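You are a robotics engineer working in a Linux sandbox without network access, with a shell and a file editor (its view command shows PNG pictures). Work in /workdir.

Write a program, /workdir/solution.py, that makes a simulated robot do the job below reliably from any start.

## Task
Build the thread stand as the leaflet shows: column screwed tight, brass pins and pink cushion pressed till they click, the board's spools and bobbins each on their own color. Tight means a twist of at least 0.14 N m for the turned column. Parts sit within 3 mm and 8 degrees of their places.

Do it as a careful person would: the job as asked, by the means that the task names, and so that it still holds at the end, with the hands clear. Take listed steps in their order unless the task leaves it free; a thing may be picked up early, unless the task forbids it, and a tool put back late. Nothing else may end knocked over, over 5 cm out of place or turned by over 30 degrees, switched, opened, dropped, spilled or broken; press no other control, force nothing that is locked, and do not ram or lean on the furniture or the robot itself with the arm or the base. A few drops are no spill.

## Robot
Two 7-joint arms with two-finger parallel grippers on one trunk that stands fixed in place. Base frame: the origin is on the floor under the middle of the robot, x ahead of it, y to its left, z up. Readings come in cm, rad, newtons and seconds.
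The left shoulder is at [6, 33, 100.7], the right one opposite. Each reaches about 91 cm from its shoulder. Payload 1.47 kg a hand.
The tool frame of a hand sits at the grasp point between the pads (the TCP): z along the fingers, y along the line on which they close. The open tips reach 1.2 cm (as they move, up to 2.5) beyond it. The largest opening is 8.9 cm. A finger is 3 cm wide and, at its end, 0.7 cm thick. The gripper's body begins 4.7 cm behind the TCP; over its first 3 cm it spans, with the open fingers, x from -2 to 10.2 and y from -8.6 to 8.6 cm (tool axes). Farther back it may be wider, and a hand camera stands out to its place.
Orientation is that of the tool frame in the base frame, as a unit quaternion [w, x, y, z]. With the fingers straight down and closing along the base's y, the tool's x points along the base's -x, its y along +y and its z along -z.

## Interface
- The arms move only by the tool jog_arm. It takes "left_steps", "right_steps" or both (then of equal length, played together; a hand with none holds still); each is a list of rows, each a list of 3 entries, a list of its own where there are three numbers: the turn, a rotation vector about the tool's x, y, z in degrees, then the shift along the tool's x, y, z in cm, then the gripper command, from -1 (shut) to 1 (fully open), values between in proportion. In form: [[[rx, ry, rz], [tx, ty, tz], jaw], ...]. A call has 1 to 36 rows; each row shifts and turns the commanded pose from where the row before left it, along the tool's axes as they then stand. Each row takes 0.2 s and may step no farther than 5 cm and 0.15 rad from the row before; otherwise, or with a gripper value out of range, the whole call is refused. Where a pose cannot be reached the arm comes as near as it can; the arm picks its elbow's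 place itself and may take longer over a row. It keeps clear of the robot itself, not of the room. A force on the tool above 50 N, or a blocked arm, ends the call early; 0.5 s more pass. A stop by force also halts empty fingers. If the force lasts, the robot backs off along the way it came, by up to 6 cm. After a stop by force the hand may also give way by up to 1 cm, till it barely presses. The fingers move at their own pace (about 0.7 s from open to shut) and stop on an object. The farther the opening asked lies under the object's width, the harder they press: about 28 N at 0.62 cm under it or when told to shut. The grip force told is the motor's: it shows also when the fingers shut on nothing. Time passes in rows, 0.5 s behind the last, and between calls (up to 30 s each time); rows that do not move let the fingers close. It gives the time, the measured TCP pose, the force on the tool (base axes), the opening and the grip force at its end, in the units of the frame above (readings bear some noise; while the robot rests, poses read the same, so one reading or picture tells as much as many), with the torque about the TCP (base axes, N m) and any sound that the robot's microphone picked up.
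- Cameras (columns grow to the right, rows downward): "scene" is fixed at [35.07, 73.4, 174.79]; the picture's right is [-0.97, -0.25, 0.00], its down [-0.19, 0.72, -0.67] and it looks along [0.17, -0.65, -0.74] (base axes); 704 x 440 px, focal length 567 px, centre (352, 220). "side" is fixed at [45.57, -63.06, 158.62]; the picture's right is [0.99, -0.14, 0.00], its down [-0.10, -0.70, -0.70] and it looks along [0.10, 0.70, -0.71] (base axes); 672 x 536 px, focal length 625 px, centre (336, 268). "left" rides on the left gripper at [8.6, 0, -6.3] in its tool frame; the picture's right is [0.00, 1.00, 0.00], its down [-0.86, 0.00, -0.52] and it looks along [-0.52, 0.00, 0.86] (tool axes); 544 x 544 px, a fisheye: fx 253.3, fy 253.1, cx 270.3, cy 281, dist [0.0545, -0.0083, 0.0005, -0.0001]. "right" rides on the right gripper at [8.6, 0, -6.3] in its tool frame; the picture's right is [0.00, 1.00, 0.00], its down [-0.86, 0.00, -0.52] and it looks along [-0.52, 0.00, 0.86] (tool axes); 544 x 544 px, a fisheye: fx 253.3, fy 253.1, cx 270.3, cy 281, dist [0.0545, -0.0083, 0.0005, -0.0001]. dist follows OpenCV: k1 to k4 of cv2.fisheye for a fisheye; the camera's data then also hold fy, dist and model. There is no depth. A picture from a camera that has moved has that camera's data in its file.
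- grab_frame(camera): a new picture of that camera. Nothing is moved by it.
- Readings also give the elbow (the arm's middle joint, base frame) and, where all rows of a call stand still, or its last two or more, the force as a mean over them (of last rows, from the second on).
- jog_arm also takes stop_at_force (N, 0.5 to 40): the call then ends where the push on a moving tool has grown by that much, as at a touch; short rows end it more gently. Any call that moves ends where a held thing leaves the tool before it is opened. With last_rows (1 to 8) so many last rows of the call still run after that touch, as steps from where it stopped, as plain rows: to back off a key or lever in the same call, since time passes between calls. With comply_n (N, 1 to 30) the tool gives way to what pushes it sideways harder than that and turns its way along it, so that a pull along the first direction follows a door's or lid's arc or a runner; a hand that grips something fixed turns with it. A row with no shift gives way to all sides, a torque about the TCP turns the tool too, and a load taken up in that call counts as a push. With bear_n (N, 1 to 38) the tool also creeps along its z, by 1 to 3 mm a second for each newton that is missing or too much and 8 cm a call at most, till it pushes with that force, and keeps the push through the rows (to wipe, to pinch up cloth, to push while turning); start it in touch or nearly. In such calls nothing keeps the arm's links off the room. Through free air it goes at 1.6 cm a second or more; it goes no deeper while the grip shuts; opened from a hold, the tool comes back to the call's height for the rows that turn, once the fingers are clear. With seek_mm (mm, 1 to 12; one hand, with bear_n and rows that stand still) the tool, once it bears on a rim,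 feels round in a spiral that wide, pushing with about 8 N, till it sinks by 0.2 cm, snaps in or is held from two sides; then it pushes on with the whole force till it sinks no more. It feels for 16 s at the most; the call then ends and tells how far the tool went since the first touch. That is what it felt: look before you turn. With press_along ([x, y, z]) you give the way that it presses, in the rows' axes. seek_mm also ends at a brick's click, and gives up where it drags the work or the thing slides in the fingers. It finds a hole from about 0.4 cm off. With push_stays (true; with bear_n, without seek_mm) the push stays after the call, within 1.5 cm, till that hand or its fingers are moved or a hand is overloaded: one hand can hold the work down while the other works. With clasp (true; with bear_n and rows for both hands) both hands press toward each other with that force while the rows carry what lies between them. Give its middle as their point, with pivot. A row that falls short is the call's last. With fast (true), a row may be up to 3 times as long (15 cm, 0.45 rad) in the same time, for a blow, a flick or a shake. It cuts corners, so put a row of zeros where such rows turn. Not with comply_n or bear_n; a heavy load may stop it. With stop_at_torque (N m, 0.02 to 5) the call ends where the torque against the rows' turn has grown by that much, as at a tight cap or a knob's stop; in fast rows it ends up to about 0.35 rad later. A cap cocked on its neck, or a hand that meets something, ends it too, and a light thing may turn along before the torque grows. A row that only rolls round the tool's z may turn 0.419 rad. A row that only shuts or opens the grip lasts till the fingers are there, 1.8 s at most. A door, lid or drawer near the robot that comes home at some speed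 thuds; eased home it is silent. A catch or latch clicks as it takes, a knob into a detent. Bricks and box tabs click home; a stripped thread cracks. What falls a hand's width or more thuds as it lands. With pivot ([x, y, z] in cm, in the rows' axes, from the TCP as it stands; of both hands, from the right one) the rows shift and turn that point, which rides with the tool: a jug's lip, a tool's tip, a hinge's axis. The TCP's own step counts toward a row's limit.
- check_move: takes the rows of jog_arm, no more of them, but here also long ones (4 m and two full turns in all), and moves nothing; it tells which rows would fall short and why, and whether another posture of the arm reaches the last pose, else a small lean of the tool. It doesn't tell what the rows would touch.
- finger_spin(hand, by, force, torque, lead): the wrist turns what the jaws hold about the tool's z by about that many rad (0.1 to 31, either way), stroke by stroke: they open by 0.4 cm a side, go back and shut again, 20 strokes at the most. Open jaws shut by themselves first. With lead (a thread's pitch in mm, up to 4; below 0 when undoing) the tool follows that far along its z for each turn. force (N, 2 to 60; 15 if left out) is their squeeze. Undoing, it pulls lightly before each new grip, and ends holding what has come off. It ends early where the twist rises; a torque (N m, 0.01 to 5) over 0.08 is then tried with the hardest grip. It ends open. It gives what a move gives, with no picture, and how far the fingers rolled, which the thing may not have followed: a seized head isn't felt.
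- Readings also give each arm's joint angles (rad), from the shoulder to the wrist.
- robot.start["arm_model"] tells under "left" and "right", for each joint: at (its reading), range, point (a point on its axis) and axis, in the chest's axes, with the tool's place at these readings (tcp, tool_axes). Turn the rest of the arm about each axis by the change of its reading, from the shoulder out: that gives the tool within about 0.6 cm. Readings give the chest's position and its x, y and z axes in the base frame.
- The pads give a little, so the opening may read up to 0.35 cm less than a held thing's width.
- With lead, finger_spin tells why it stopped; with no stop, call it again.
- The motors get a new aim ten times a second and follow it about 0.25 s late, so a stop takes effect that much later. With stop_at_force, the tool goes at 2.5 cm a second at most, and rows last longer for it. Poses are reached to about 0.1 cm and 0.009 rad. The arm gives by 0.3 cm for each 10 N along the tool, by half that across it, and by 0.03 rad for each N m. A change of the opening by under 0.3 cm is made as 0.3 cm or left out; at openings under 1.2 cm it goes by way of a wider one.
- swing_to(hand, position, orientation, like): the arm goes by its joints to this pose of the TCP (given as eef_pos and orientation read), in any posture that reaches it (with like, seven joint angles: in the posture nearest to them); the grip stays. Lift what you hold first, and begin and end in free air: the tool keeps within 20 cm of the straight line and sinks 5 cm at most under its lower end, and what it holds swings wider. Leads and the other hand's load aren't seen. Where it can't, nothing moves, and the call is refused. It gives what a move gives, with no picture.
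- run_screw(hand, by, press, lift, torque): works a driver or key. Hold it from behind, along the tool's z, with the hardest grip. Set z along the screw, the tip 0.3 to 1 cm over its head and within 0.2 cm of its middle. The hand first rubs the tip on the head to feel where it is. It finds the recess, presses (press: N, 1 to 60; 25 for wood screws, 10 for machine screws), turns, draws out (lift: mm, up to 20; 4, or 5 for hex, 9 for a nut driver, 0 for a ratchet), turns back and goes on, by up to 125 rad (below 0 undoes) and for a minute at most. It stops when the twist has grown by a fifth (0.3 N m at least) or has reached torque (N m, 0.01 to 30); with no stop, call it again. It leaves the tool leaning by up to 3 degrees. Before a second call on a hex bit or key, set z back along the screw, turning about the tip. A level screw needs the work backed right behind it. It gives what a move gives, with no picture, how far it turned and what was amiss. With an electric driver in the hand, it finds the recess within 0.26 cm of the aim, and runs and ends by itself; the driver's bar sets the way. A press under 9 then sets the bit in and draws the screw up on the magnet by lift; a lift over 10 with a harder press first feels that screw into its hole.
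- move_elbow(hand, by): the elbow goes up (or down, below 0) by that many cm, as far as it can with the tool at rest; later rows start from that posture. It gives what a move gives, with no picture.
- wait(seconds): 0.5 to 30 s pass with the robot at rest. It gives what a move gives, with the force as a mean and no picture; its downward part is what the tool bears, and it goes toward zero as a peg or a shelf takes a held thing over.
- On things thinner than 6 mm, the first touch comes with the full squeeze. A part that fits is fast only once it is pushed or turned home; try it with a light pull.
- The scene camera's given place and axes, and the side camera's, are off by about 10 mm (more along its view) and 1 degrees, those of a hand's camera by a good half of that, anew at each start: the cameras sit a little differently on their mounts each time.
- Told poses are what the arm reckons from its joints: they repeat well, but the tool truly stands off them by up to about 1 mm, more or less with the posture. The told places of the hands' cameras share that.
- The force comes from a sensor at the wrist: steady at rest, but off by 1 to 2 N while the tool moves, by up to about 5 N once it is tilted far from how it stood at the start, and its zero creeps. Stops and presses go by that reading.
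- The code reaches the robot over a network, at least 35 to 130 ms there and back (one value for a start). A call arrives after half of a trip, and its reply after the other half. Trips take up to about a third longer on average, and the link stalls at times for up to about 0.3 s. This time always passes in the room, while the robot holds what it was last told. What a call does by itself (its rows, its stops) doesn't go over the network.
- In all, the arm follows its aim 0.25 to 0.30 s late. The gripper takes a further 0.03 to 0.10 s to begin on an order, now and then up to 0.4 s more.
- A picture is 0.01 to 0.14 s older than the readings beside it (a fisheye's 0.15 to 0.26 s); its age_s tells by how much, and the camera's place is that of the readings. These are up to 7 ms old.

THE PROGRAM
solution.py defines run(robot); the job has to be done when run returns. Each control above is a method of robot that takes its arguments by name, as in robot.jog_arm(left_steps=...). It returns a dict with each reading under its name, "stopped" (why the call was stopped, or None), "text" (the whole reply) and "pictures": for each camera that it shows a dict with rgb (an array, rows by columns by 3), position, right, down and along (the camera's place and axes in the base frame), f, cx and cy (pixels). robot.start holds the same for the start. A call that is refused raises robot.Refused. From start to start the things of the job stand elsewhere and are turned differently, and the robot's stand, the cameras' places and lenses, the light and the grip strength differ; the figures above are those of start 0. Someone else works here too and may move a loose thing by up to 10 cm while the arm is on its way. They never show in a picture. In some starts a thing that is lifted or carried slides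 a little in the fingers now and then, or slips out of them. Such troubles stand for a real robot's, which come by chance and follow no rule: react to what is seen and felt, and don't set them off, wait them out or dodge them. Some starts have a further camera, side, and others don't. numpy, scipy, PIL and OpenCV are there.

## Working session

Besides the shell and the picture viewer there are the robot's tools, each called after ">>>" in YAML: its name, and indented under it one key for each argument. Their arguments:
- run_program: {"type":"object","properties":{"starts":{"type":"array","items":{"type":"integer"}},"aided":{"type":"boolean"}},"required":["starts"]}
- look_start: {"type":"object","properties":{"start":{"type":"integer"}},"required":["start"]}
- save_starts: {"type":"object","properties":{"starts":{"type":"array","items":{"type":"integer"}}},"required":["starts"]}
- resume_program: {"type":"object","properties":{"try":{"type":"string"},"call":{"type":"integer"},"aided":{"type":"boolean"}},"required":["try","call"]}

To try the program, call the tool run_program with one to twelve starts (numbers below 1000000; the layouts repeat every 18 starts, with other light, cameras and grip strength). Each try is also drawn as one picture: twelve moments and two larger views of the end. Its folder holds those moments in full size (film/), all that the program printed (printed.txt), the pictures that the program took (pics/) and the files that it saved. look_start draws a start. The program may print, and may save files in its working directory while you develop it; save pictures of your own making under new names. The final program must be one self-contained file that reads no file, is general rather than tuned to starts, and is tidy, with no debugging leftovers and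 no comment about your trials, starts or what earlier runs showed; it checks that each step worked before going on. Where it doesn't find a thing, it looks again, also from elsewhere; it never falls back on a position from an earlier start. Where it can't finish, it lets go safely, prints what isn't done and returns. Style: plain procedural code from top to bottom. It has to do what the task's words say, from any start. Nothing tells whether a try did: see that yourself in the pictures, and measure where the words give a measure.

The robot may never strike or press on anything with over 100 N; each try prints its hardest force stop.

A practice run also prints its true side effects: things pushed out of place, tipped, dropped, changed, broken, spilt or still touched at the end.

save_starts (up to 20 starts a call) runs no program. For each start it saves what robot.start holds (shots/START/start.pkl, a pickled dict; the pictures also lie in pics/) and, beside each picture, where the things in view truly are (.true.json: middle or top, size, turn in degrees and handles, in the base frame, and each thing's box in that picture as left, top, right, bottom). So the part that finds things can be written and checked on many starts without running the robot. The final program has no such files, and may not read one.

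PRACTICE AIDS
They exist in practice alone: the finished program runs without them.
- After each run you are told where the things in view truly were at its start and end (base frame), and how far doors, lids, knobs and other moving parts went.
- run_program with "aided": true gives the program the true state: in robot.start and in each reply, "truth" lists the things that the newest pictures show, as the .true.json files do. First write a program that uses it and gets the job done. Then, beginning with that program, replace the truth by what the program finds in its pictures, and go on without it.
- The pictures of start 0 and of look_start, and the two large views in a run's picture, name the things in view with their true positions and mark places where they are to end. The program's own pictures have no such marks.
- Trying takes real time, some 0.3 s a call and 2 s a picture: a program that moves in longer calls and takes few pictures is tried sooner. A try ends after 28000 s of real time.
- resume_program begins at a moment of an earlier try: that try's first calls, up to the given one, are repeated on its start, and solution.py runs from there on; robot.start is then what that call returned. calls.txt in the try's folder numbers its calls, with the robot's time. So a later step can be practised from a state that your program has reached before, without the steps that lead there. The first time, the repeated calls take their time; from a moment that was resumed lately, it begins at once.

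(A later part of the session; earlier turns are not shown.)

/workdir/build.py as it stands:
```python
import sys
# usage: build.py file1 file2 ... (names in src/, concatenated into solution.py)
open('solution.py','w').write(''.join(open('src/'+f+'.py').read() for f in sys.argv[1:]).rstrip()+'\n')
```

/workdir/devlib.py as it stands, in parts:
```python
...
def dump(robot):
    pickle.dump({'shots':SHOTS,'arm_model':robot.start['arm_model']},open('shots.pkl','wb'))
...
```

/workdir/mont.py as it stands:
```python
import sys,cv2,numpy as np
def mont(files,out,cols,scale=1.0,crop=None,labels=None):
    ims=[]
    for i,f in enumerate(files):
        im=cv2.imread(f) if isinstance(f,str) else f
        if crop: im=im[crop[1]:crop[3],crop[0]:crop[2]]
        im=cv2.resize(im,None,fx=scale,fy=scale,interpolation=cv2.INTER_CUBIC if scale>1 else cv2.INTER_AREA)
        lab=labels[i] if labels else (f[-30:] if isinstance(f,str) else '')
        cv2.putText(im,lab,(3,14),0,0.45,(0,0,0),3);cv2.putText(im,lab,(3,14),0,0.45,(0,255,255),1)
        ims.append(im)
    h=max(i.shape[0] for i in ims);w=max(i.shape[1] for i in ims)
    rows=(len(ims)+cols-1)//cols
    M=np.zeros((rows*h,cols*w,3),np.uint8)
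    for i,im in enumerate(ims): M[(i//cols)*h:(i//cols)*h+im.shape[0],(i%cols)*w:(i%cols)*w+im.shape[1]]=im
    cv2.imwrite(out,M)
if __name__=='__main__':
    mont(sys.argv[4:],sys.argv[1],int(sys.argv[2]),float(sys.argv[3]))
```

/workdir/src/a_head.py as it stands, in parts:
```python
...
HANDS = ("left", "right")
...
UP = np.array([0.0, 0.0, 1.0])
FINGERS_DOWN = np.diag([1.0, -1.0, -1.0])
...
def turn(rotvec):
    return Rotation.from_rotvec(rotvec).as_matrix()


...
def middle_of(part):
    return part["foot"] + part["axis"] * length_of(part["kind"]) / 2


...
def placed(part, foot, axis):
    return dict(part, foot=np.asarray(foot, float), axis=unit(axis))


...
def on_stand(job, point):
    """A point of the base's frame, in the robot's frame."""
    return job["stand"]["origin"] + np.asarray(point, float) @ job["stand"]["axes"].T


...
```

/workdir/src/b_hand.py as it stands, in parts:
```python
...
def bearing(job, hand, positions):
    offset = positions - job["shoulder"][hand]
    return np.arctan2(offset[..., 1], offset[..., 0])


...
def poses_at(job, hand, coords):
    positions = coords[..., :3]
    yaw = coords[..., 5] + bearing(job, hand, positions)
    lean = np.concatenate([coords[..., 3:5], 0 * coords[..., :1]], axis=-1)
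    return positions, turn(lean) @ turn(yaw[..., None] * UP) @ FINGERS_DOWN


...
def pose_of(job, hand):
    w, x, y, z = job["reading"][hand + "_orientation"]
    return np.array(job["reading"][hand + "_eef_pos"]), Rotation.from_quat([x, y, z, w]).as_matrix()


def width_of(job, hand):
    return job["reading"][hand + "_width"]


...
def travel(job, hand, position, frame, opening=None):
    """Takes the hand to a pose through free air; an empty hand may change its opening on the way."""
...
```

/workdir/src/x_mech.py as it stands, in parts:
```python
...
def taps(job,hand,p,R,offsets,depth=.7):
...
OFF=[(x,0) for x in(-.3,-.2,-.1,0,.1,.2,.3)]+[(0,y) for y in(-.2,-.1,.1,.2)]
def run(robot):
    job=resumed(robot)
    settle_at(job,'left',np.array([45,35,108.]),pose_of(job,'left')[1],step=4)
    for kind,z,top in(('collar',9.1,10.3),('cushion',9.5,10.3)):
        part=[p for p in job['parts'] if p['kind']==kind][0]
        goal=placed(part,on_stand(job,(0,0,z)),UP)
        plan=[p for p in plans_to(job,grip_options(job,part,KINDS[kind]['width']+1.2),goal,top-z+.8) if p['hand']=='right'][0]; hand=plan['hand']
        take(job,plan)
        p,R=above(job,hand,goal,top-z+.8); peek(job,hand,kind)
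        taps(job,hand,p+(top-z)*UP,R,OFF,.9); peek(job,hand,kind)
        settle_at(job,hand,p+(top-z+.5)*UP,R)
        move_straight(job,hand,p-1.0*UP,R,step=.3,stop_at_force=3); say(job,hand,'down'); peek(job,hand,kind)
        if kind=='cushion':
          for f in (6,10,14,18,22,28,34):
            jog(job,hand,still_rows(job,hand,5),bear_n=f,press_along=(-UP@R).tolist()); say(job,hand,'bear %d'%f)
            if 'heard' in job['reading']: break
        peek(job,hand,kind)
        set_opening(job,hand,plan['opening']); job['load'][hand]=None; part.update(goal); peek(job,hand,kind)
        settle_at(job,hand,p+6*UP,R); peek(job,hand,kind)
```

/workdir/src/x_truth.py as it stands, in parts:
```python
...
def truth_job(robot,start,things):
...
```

```bash
cd /workdir && cat runs/013*/printed.txt | cut -c1-230 | head -36
```

```text
 407.9 at grasp [ 47.66 -21.66  89.2 ] F [ 0.1  0.  -0.5] T [0.0, 0.02, 0.02] w 6.73 0.0 |  {}
 409.4 shut [ 47.65 -21.62  89.22] F [ 0.1  -0.26 -0.2 ] T [0.04, 0.01, 0.02] w 5.48 27.3 |  {}
load {'kind': 'collar', 'axis': array([ 0.,  0., -1.]), 'foot': array([0.45, 0.  , 2.58]), 'id': 8}
 410.6 lifted [ 47.69 -21.64  92.22] F [-0.2 -0.1 -0.7] T [0.02, -0.02, 0.01] w 5.48 28.0 |  {}
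 417.1 above [ 58.62  -0.93 102.65] F [ 0.   0.  -0.5] T [0.0, 0.01, 0.02] w 5.48 28.0 |  {}
goal pose [ 58.57  -0.88 100.58] lean 0.0
     truth cushion collar [59.0, -1.0, 100.8] 33.0 18 [98.8, 102.8]
  tap [-0.31  0.01] [-0.21  0.04 -0.46] STOP [ 0.9  0.3 -0.5]
  tap [-0.19  0.01] [-0.17  0.03 -0.59] STOP [ 0.4  0.3 -0.7]
  tap [-0.15  0.01] [-0.16  0.03 -0.61] STOP [-0.2  0.1 -0.2]
  tap [-0.05 -0.01] [-0.04 -0.02  0.08] STOP [-0.4 -0.1 -0.1]
  tap [0.12 0.  ] [0.09 0.02 0.1 ] STOP [-0.3  0.   0. ]
  tap [ 0.22 -0.07] [ 0.2  -0.07  0.16] STOP [-0.4 -0.5  0.2]
  tap [0.3  0.03] [0.31 0.03 0.18] STOP [-0.7 -0.5  0.1]
  tap [ 0.   -0.18] [ 0.01 -0.17  0.13] STOP [-0.1 -0.4  0.2]
  tap [ 0.01 -0.06] [-0.01 -0.07  0.11] STOP [-0.3 -0.2  0.2]
  tap [-0.01  0.05] [-0.02  0.12  0.06] STOP [-0.5 -0.6 -0.1]
  tap [0.   0.12] [-0.01  0.12  0.07] STOP [-0.3 -0.3  0.3]
     truth cushion collar [58.9, -0.9, 100.4] 32.0 18 [98.5, 102.4]
 458.5 down [ 58.6   -0.88 101.86] F [-0.1 -0.6  0.3] T [0.04, 0.04, 0.02] w 5.48 27.2 | stopped in row 4 (right hand): the force on the tool changed by as much as was asked; the  {}
     truth cushion collar [59.0, -1.0, 100.1] 33.0 18 [98.1, 102.0]
     truth cushion collar [59.0, -1.0, 100.1] 33.0 18 [98.1, 102.0]
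     truth cushion collar [61.4, -1.2, 91.7] 70.0 84 [87.7, 95.7]
     truth cushion collar [61.4, -1.2, 91.7] 70.0 84 [87.7, 95.7]
 467.3 at grasp [ 60.49 -23.76  90.71] F [-0.2  0.  -0.3] T [0.0, -0.01, 0.02] w 5.87 0.1 |  {}
 468.9 shut [ 60.49 -23.76  90.75] F [-0.09 -0.01 -0.1 ] T [-0.01, 0.0, 0.02] w 4.69 27.8 |  {}
load {'kind': 'cushion', 'axis': array([ 0.,  0., -1.]), 'foot': array([0.  , 0.  , 3.82]), 'id': 14}
 470.1 lifted [ 60.47 -23.82  93.75] F [ 0.   0.1 -0.2] T [-0.01, 0.02, 0.02] w 4.69 27.5 |  {}
 476.3 above [ 59.02  -0.95 103.81] F [-0.1  0.1 -0.4] T [-0.02, 0.0, 0.01] w 4.69 27.6 |  {}
goal pose [ 59.    -1.   102.22] lean 0.0
     truth cushion collar [61.4, -1.2, 91.7] 70.0 84 [87.7, 95.7]
     truth pink cushion top [59.0, -1.0, 102.0] 66.0 0 [99.9, 104.1]
  tap [-0.34  0.  ] [-0.28  0.   -0.01] STOP [-0.5 -0.1  0.4]
  tap [-0.18 -0.03] [-0.13  0.03 -0.16] STOP [0.8 0.  0.1]
  tap [-0.03 -0.01] [-0.01 -0.03 -0.86] in [-0.4 -0.3 -0.4]
  tap [ 0.   -0.01] [-0.02 -0.02 -0.87] in [-0.3 -0.1 -0.5]
```

```bash
cd /workdir
python - <<'E'
s=open('src/x_mech.py').read()
s=s.replace("        goal=placed(part,on_stand(job,(0,0,z)),UP)\n","""        goal=placed(part,on_stand(job,(0,0,z)),UP)
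        if kind=='collar':
            m=middle_of(part); a=np.array([-np.sin(.245),0,np.cos(.245)]); part.update(placed(part,m-.8*a,a))
""")
s=s.replace("taps(job,hand,p+(top-z)*UP,R,OFF,.9)","taps(job,hand,p+(top-z)*UP,R,OFF if kind=='collar' else [],.9)")
open('src/x_mech.py','w').write(s)
E
python build.py a_head b_hand d_plan x_truth x_mech
```

```text
(no output)
```

>>> resume_program:
  try: "012_start17"
  call: 251
  aided: true

```text
start 17: the program ran to its end; ended at 496 s after 88 calls; force stops 0; side effects: none; picture: runs/014_start17/film.png
truly, at the start (base frame, cm): green wooden spool middle [49.4, 21.7, 88.9], turned 48.0 degrees; green plastic bobbin middle [60.3, 16.5, 87.5], turned -157.0 degrees; red wooden spool middle [73.7, 24.5, 88.0], turned 45.0 degrees; red plastic bobbin middle [47.5, -14.2, 86.9], turned 86.0 degrees; blue wooden spool middle [64.9, 29.0, 88.9], turned -25.0 degrees; blue plastic bobbin middle [73.5, 30.6, 86.6], turned 18.0 degrees; yellow wooden spool middle [45.9, 2.7, 87.5], turned -90.0 degrees; yellow plastic bobbin middle [60.5, 23.7, 87.5], turned 80.0 degrees; cushion collar middle [48.0, -21.5, 87.4], turned -1.0 degrees; turned column middle [64.4, 11.2, 88.3], turned -22.0 degrees; brass pin middle [53.2, -13.5, 90.7], turned -90.0 degrees; brass pin middle [53.2, -18.3, 90.7], turned -90.0 degrees; brass pin middle [53.2, -23.1, 90.7], turned -90.0 degrees; brass pin middle [53.2, -27.9, 90.7], turned -90.0 degrees; pink cushion top middle [60.5, -23.8, 88.9], turned 43.0 degrees; thread stand base middle [59.0, -1.0, 88.5], turned -90.0 degrees
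truly, at the end (base frame, cm): green wooden spool middle [55.0, 3.0, 90.9], turned 33.0 degrees; green plastic bobbin middle [60.3, 16.5, 87.5], turned -157.0 degrees; red wooden spool middle [73.7, 24.5, 88.0], turned 45.0 degrees; red plastic bobbin middle [47.5, -14.2, 86.9], turned 86.0 degrees; blue wooden spool middle [64.9, 29.0, 88.9], turned -25.0 degrees; blue plastic bobbin middle [73.5, 30.6, 86.6], turned 18.0 degrees; yellow wooden spool middle [45.9, 2.7, 87.5], turned -90.0 degrees; yellow plastic bobbin middle [55.0, 3.1, 93.5], turned 57.0 degrees; cushion collar middle [59.1, -0.9, 98.2], turned 14.0 degrees; turned column middle [59.0, -1.0, 94.0], turned 16.0 degrees; brass pin middle [63.1, 3.2, 91.5], turned -73.0 degrees; brass pin middle [54.9, 3.1, 91.5], turned -100.0 degrees; brass pin middle [66.1, -5.2, 89.1], turned -103.0 degrees; brass pin middle [55.0, -5.1, 91.5], turned -67.0 degrees; pink cushion top middle [59.0, -1.0, 100.0], turned 66.0 degrees; thread stand leaflet middle [77.4, -1.0, 100.7], turned -90.0 degrees
8, 100.5] 14.0 0 [99.7, 101.3]
 464.8 down [59.01 -0.95 99.96] F [-0.1 -0.3  0.4] T [0.03, 0.0, 0.01] w 5.61 27.8 | stopped in row 10 (right hand): the force on the tool changed by as much as was asked; the {}
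     truth cushion collar [59.0, -1.0, 98.2] 14.0 0 [97.4, 99.0]
     truth cushion collar [59.0, -1.0, 98.2] 14.0 0 [97.4, 99.0]
     truth cushion collar [59.0, -1.0, 98.2] 14.0 0 [97.4, 99.0]
     truth cushion collar [59.0, -1.0, 98.2] 14.0 0 [97.4, 99.0]
 472.8 at grasp [ 60.47 -23.76  90.67] F [-0.3 -0.2 -0.2] T [0.03, -0.02, 0.02] w 5.87 0.1 |  {}
 474.3 shut [ 60.47 -23.77  90.67] F [-0.14 -0.09 -0.14] T [-0.01, -0.01, 0.02] w 4.69 27.4 |  {}
load {'kind': 'cushion', 'axis': array([ 0.,  0., -1.]), 'foot': array([0.  , 0.  , 3.82]), 'id': 14}
 475.5 lifted [ 60.45 -23.76  93.67] F [ 0.   0.  -0.8] T [0.01, 0.02, 0.02] w 4.69 27.9 |  {}
 480.9 above [ 58.97  -1.03 103.8 ] F [ 0.  -0.2 -0.4] T [0.02, 0.0, 0.02] w 4.69 28.0 |  {}
goal pose [ 59.    -1.   102.22] lean 0.0
     truth cushion collar [59.0, -1.0, 98.2] 14.0 0 [97.4, 99.0]
     truth pink cushion top [59.0, -1.0, 102.1] 66.0 0 [100.0, 104.1]
     truth cushion collar [59.0, -1.0, 98.2] 14.0 0 [97.4, 99.0]
     truth pink cushion top [59.0, -1.0, 102.1] 66.0 0 [100.0, 104.1]
 484.0 down [ 59.01  -0.99 101.87] F [-0.4  0.   0.1] T [0.0, -0.02, 0.03] w 4.69 27.5 | stopped in row 8 (right hand): the force on the tool changed by as much as was asked; the  {}
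     truth cushion collar [59.0, -1.0, 98.2] 14.0 0 [97.4, 99.0]
     truth pink cushion top [59.0, -1.0, 100.1] 66.0 0 [98.1, 102.2]
 485.6 bear 6 [ 59.03  -0.97 101.85] F [-1.06 -0.7   4.98] T [-0.02, 0.08, 0.02] w 4.69 28.1 |  {}
 487.2 bear 10 [ 59.04  -0.96 101.84] F [-2.22 -1.51  8.89] T [-0.05, 0.13, 0.03] w 4.69 27.5 |  {}
 488.7 bear 14 [ 59.04  -0.95 101.83] F [-3.29 -2.23 12.8 ] T [-0.09, 0.19, 0.02] w 4.69 28.4 |  {}
 490.3 bear 18 [ 59.04  -0.95 101.82] F [-4.2  -2.87 16.73] T [-0.09, 0.19, 0.02] w 4.69 27.8 |  {}
 491.9 bear 22 [ 59.01  -0.96 101.73] F [-5.2  -3.59 20.5 ] T [-0.07, 0.22, 0.03] w 4.69 27.7 |  {'heard': 'snap'}
     truth cushion collar [59.1, -0.9, 98.2] 14.0 0 [97.4, 99.0]
     truth pink cushion top [59.0, -1.0, 100.0] 66.0 0 [97.9, 102.0]
     truth cushion collar [59.1, -0.9, 98.2] 14.0 0 [97.4, 99.0]
     truth pink cushion top [59.0, -1.0, 100.0] 66.0 0 [97.9, 102.0]
     truth cushion collar [59.1, -0.9, 98.2] 14.0 0 [97.4, 99.0]
     truth pink cushion top [59.0, -1.0, 100.0] 66.0 0 [97.9, 102.0]
```

```bash
cd /workdir && cat runs/014*/printed.txt | cut -c1-230 | head -30
```

```text
 407.6 at grasp [ 47.59 -21.5   89.11] F [ 0.2  0.1 -0.3] T [-0.03, 0.03, 0.02] w 6.73 0.1 |  {}
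 409.1 shut [ 47.57 -21.5   89.12] F [ 0.11  0.06 -0.1 ] T [-0.06, 0.03, 0.01] w 5.61 27.7 |  {}
load {'kind': 'collar', 'axis': array([ 0.,  0., -1.]), 'foot': array([0.  , 0.  , 2.58]), 'id': 8}
 410.3 lifted [ 47.6  -21.51  92.17] F [ 0.1 -0.2 -0.8] T [0.01, 0.01, 0.03] w 5.61 27.9 |  {}
 415.9 above [ 58.98  -1.04 102.58] F [-0.1 -0.1 -0.4] T [0.0, 0.0, 0.02] w 5.61 27.4 |  {}
goal pose [ 59.    -1.   100.58] lean 0.0
     truth cushion collar [58.9, -1.1, 100.8] 14.0 0 [100.0, 101.7]
  tap [-0.33  0.05] [-0.31  0.03 -0.1 ] STOP [-0.4 -0.3  0.1]
  tap [-0.19  0.03] [-0.23 -0.04 -0.1 ] STOP [-0.1 -0.4  0.2]
  tap [-0.11 -0.01] [-0.09 -0.02 -0.95] in [-0.3  0.1 -0.5]
  tap [0.02 0.02] [ 0.03  0.03 -0.83] in [-0.3  0.  -0.3]
  tap [0.11 0.04] [ 0.1   0.   -0.21] STOP [-0.2 -0.2 -0.3]
  tap [0.21 0.01] [ 0.19  0.03 -0.1 ] STOP [-0.2 -0.2  0. ]
  tap [ 0.24 -0.07] [ 0.25 -0.05 -0.1 ] STOP [-0.2 -0.3  0. ]
  tap [ 0.03 -0.19] [-0.02 -0.11 -0.23] STOP [-0.4  1.2 -0.9]
  tap [ 0.03 -0.07] [-0.01 -0.09 -0.83] STOP [-0.4  0.7 -0.3]
  tap [0.   0.15] [ 0.01  0.08 -0.93] in [-0.2 -0.4 -0.3]
  tap [-0.05  0.22] [ 0.01  0.08 -0.3 ] STOP [ 0.1 -0.5 -0.5]
     truth cushion collar [58.9, -0.8, 100.5] 14.0 0 [99.7, 101.3]
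 464.8 down [59.01 -0.95 99.96] F [-0.1 -0.3  0.4] T [0.03, 0.0, 0.01] w 5.61 27.8 | stopped in row 10 (right hand): the force on the tool changed by as much as was asked; the {}
     truth cushion collar [59.0, -1.0, 98.2] 14.0 0 [97.4, 99.0]
     truth cushion collar [59.0, -1.0, 98.2] 14.0 0 [97.4, 99.0]
     truth cushion collar [59.0, -1.0, 98.2] 14.0 0 [97.4, 99.0]
     truth cushion collar [59.0, -1.0, 98.2] 14.0 0 [97.4, 99.0]
 472.8 at grasp [ 60.47 -23.76  90.67] F [-0.3 -0.2 -0.2] T [0.03, -0.02, 0.02] w 5.87 0.1 |  {}
 474.3 shut [ 60.47 -23.77  90.67] F [-0.14 -0.09 -0.14] T [-0.01, -0.01, 0.02] w 4.69 27.4 |  {}
load {'kind': 'cushion', 'axis': array([ 0.,  0., -1.]), 'foot': array([0.  , 0.  , 3.82]), 'id': 14}
 475.5 lifted [ 60.45 -23.76  93.67] F [ 0.   0.  -0.8] T [0.01, 0.02, 0.02] w 4.69 27.9 |  {}
 480.9 above [ 58.97  -1.03 103.8 ] F [ 0.  -0.2 -0.4] T [0.02, 0.0, 0.02] w 4.69 28.0 |  {}
goal pose [ 59.    -1.   102.22] lean 0.0
```

```bash
cd /workdir
cat > src/x_survey.py <<'E'

import pickle
CAMERA=np.array([8.6,0,-6.3])
def aimed(job,hand,target,roll,lean,side,distance):
    heading=bearing(job,hand,target)
    fwd=np.array([np.sin(heading),-np.cos(heading),0]); sd=np.array([np.cos(heading),np.sin(heading),0])
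    frame=turn(np.radians(lean)*fwd+np.radians(side)*sd)@turn((heading+np.radians(roll))*UP)@FINGERS_DOWN
    return target-frame@(CAMERA+distance*np.array([-np.sin(.3),0,np.cos(.3)])),frame
SHOTS=[]
def shot(job,hand,tag):
    r=job['robot'].grab_frame(camera=hand); p=dict(r['pictures'][hand]); p.update(hand=hand,tag=tag,tool=pose_of(job,hand),width=width_of(job,hand),truth=r['truth']); SHOTS.append(p)
def park(job,hand):
    p,R=poses_at(job,hand,np.array([36,48 if hand=='left' else -48,112,0,0,0.]))
    print('park',travel(job,hand,p,R))
def run(robot):
    job=truth_job(robot,robot.start,robot.start['truth'])
    for h in HANDS: park(job,h)
    for hand,sg in (('left',1),('right',-1)):
        R=turn([0,-.5,0])@FINGERS_DOWN
        print('over',travel(job,hand,np.array([48,sg*8,110.]),R)); shot(job,hand,'over')
        for roll,lean,side,d in ((0,15,0,24),(100,22,0,17),(0,50,0,17),(-100,22,0,17),(-40,25,sg*25,19)):
            p,R=aimed(job,hand,on_stand(job,(0,0,0)),roll,lean,side,d)
            ok=travel(job,hand,p,R); print(hand,'cal',roll,lean,ok,p)
            if ok: shot(job,hand,'cal')
        for x,y,h,lean in ((0,10,22,12),(0,21,22,12),(0,32,22,12),(-12,32,19,38),(-12,16,19,38)):
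            R=turn([0,-np.radians(lean),0])@FINGERS_DOWN; p=on_stand(job,(x,sg*y,h-2))-R@CAMERA
            ok=travel(job,hand,p,R); print(hand,'survey',x,y,ok)
            if ok: shot(job,hand,'survey')
        park(job,hand)
    pickle.dump(dict(shots=SHOTS,truth=robot.start['truth'],start={k:v for k,v in robot.start.items() if k!='pictures'}),open('shots.pkl','wb'))
E
python build.py a_head b_hand d_plan x_truth x_survey
```

```text
(no output)
```

>>> run_program:
  starts: [14,0]
  aided: true

```text
start 14: the program ran to its end; ended at 86 s after 74 calls; force stops 0; side effects: none; picture: runs/015_start14/film.png
truly, at the start (base frame, cm): green wooden spool middle [70.3, 38.9, 88.4], turned -83.0 degrees; green plastic bobbin middle [71.1, 25.4, 87.5], turned 99.0 degrees; red wooden spool middle [79.8, 35.7, 88.9], turned 111.0 degrees; red plastic bobbin middle [60.4, 18.4, 87.5], turned -152.0 degrees; blue wooden spool middle [69.9, 20.7, 88.9], turned 133.0 degrees; blue plastic bobbin middle [60.1, 38.1, 86.6], turned 152.0 degrees; yellow wooden spool middle [56.1, 10.5, 87.5], turned 89.0 degrees; yellow plastic bobbin middle [62.8, 24.0, 87.5], turned 53.0 degrees; cushion collar middle [58.1, -12.7, 87.4], turned 13.0 degrees; turned column middle [69.8, -6.5, 88.3], turned 84.0 degrees; brass pin middle [63.2, -8.5, 90.7], turned -90.0 degrees; brass pin middle [63.2, -13.3, 90.7], turned -90.0 degrees; brass pin middle [63.2, -18.1, 90.7], turned -90.0 degrees; brass pin middle [63.2, -22.9, 90.7], turned -90.0 degrees; pink cushion top middle [80.0, -26.8, 88.9], turned 151.0 degrees
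truly, at the end (base frame, cm): green wooden spool middle [70.3, 38.9, 88.4], turned -83.0 degrees; green plastic bobbin middle [71.1, 25.4, 87.5], turned 99.0 degrees; red wooden spool middle [79.8, 35.7, 88.9], turned 111.0 degrees; red plastic bobbin middle [60.4, 18.4, 87.5], turned -152.0 degrees; blue wooden spool middle [69.9, 20.7, 88.9], turned 133.0 degrees; blue plastic bobbin middle [60.1, 38.1, 86.6], turned 152.0 degrees; yellow wooden spool middle [56.1, 10.5, 87.5], turned 89.0 degrees; yellow plastic bobbin middle [62.8, 24.0, 87.5], turned 53.0 degrees; cushion collar middle [58.1, -12.7, 87.4], turned 13.0 degrees; turned column middle [69.8, -6.5, 88.3], turned 84.0 degrees; brass pin middle [63.2, -8.5, 90.7], turned -90.0 degrees; brass pin middle [63.2, -13.3, 90.7], turned -90.0 degrees; brass pin middle [63.2, -18.1, 90.7], turned -90.0 degrees; brass pin middle [63.2, -22.9, 90.7], turned -90.0 degrees; pink cushion top middle [80.0, -26.8, 88.9], turned 151.0 degrees
park True
park True
over True
left cal 0 15 True [ 63.76726725   6.40705707 104.57131419]
left cal 100 22 True [64.66820406  2.11605635 98.34950347]
left cal 0 50 True [59.99345946  8.14300865 92.55027705]
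left cal -100 22 True [67.61178626  8.5151481  98.34950347]
left cal -40 25 True [61.33748785  4.33656228 98.41520228]
left survey 0 10 True
left survey 0 21 True
left survey 0 32 True
left survey -12 32 True
left survey -12 16 True
park True
over True
right cal 0 15 True [ 64.03408549   1.08193405 104.57131419]
right cal 100 22 True [68.07007412 -0.63129977 98.34950347]
right cal 0 50 True [60.45270504 -1.02255333 92.55027705]
right cal -100 22 True [64.50158082  5.44150081 98.34950347]
right cal -40 25 True [59.9496567   6.08200555 96.84499716]
right survey 0 10 True
right survey 0 21 True
right survey 0 32 True
right survey -12 32 True
right survey -12 16 True
park True

start 0: the program ran to its end; ended at 90 s after 74 calls; force stops 0; side effects: none; picture: runs/015_start0/film.png
truly, at the start (base frame, cm): green wooden spool middle [65.0, 20.0, 88.9], turned -103.0 degrees; green plastic bobbin middle [72.3, 27.8, 86.6], turned -14.0 degrees; red wooden spool middle [56.4, 36.1, 87.5], turned 177.0 degrees; red plastic bobbin middle [57.2, -15.4, 87.5], turned -61.0 degrees; blue wooden spool middle [53.8, 24.4, 88.9], turned 176.0 degrees; blue plastic bobbin middle [59.3, 10.4, 87.5], turned 39.0 degrees; yellow wooden spool middle [53.6, 16.7, 88.9], turned 145.0 degrees; yellow plastic bobbin middle [73.0, 22.3, 86.9], turned -90.0 degrees; cushion collar middle [62.0, -28.2, 87.7], turned 138.0 degrees; turned column middle [48.5, -11.1, 88.0], turned -43.0 degrees; brass pin middle [53.2, -13.5, 90.7], turned -90.0 degrees; brass pin middle [53.2, -18.3, 90.7], turned -90.0 degrees; brass pin middle [53.2, -23.1, 90.7], turned -90.0 degrees; brass pin middle [53.2, -27.9, 90.7], turned -90.0 degrees; pink cushion top middle [70.1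, -28.1, 88.9], turned -10.0 degrees; thread stand base middle [59.0, -1.0, 88.5], turned -90.0 degrees
truly, at the end (base frame, cm): green wooden spool middle [65.0, 20.0, 88.9], turned -103.0 degrees; green plastic bobbin middle [72.3, 27.8, 86.6], turned -14.0 degrees; red wooden spool middle [56.4, 36.1, 87.5], turned 177.0 degrees; red plastic bobbin middle [57.2, -15.4, 87.5], turned -61.0 degrees; blue wooden spool middle [53.8, 24.4, 88.9], turned 176.0 degrees; blue plastic bobbin middle [59.3, 10.4, 87.5], turned 39.0 degrees; yellow wooden spool middle [53.6, 16.7, 88.9], turned 145.0 degrees; yellow plastic bobbin middle [73.0, 22.3, 86.9], turned -90.0 degrees; cushion collar middle [62.0, -28.2, 87.7], turned 138.0 degrees; turned column middle [48.5, -11.1, 88.0], turned -43.0 degrees; brass pin middle [53.2, -13.5, 90.7], turned -90.0 degrees; brass pin middle [53.2, -18.3, 90.7], turned -90.0 degrees; brass pin middle [53.2, -23.1, 90.7], turned -90.0 degrees; brass pin middle [53.2, -27.9, 90.7], turned -90.0 degrees; pink cushion top middle [70.1, -28.1, 88.9], turned -10.0 degrees
park True
park True
over True
left cal 0 15 True [ 54.15200168   2.11003666 104.57131419]
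left cal 100 22 True [54.44864897 -2.26447756 98.34950347]
left cal 0 50 True [50.65566149  4.35297188 92.55027705]
left cal -100 22 True [58.25190261  3.66412371 98.34950347]
left cal -40 25 True [51.45836545  0.39682316 98.41520228]
left survey 0 10 True
left survey 0 21 True
left survey 0 32 True
left survey -12 32 True
left survey -12 16 True
park True
over True
right cal 0 15 True [ 54.06923111  -3.97706801 104.57131419]
right cal 100 22 True [58.12536003 -5.64205823 98.34950347]
right cal 0 50 True [50.51319741 -6.12410723 92.55027705]
right cal -100 22 True [54.48471331  0.38776289 98.34950347]
right cal -40 25 True [49.9254759   0.9739487  96.84499716]
right survey 0 10 True
right survey 0 21 True
right survey 0 32 True
right survey -12 32 True
right survey -12 16 True
park True
```

```bash
cd /workdir; ls runs; python mont.py v/a.png 6 0.55 $(ls runs/015_start14/pics/*.png | grep -v /000_)
```

```text
002_start0
003_start0
004_start0
005_start0
006_start8
007_start17
007_start8
008_start17
009_start17
010_start17
011_start17
012_start17
013_start17
014_start17
015_start0
015_start14
```

View /workdir/v/a.png

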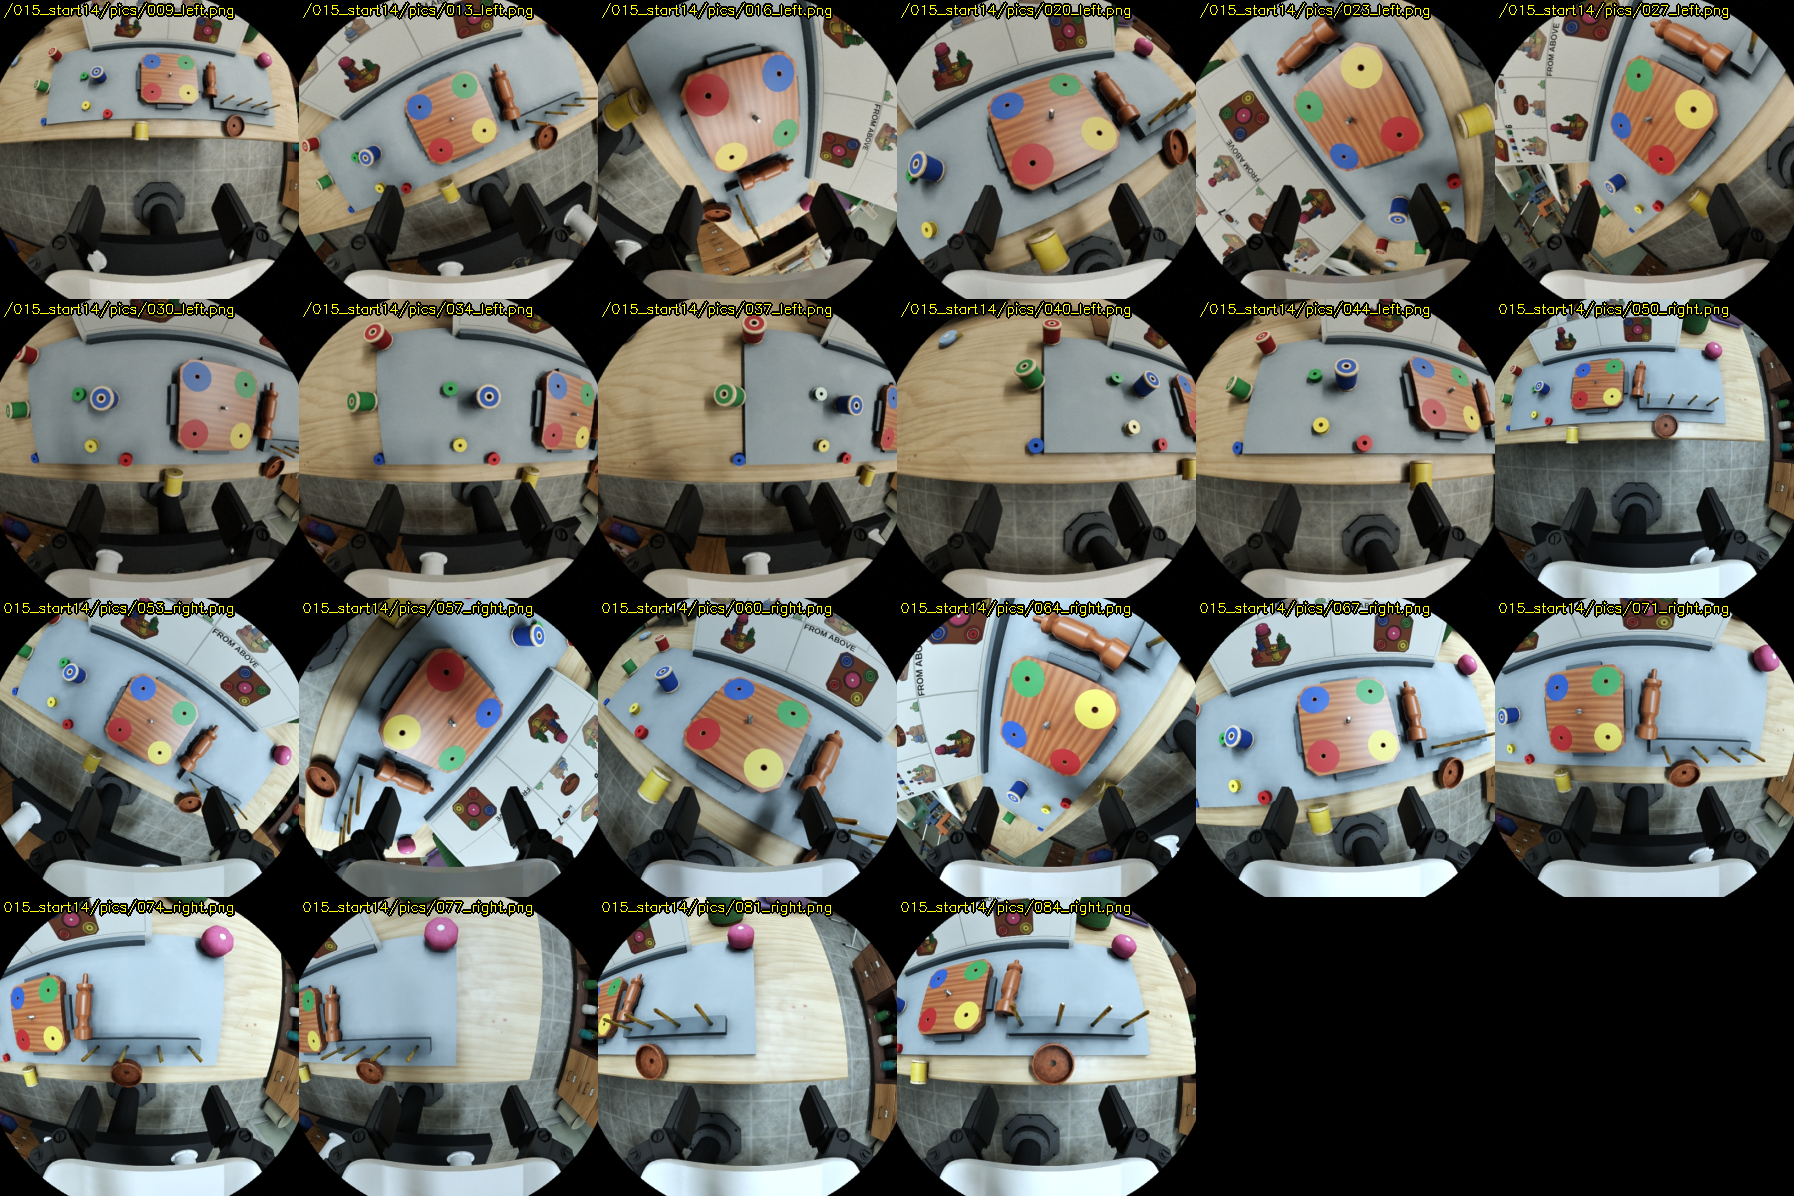

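```bash
cd /workdir && sed -i 's/((0,15,0,24),(100,22,0,17),(0,50,0,17),(-100,22,0,17),(-40,25,sg\*25,19))/((100,22,0,18),(0,45,0,22),(-100,22,0,18),(-40,25,sg*25,21))/; s/((0,10,22,12),(0,21,22,12),(0,32,22,12),(-12,32,19,38),(-12,16,19,38))/((2,9,22,19),(2,21,22,19),(2,33,22,19),(-11,33,21,40),(-11,17,21,40))/; s/turn(\[0,-.5,0\])/turn([0,-.6,0])/' src/x_survey.py && python build.py a_head b_hand d_plan x_truth x_survey
```

```text
(no output)
```

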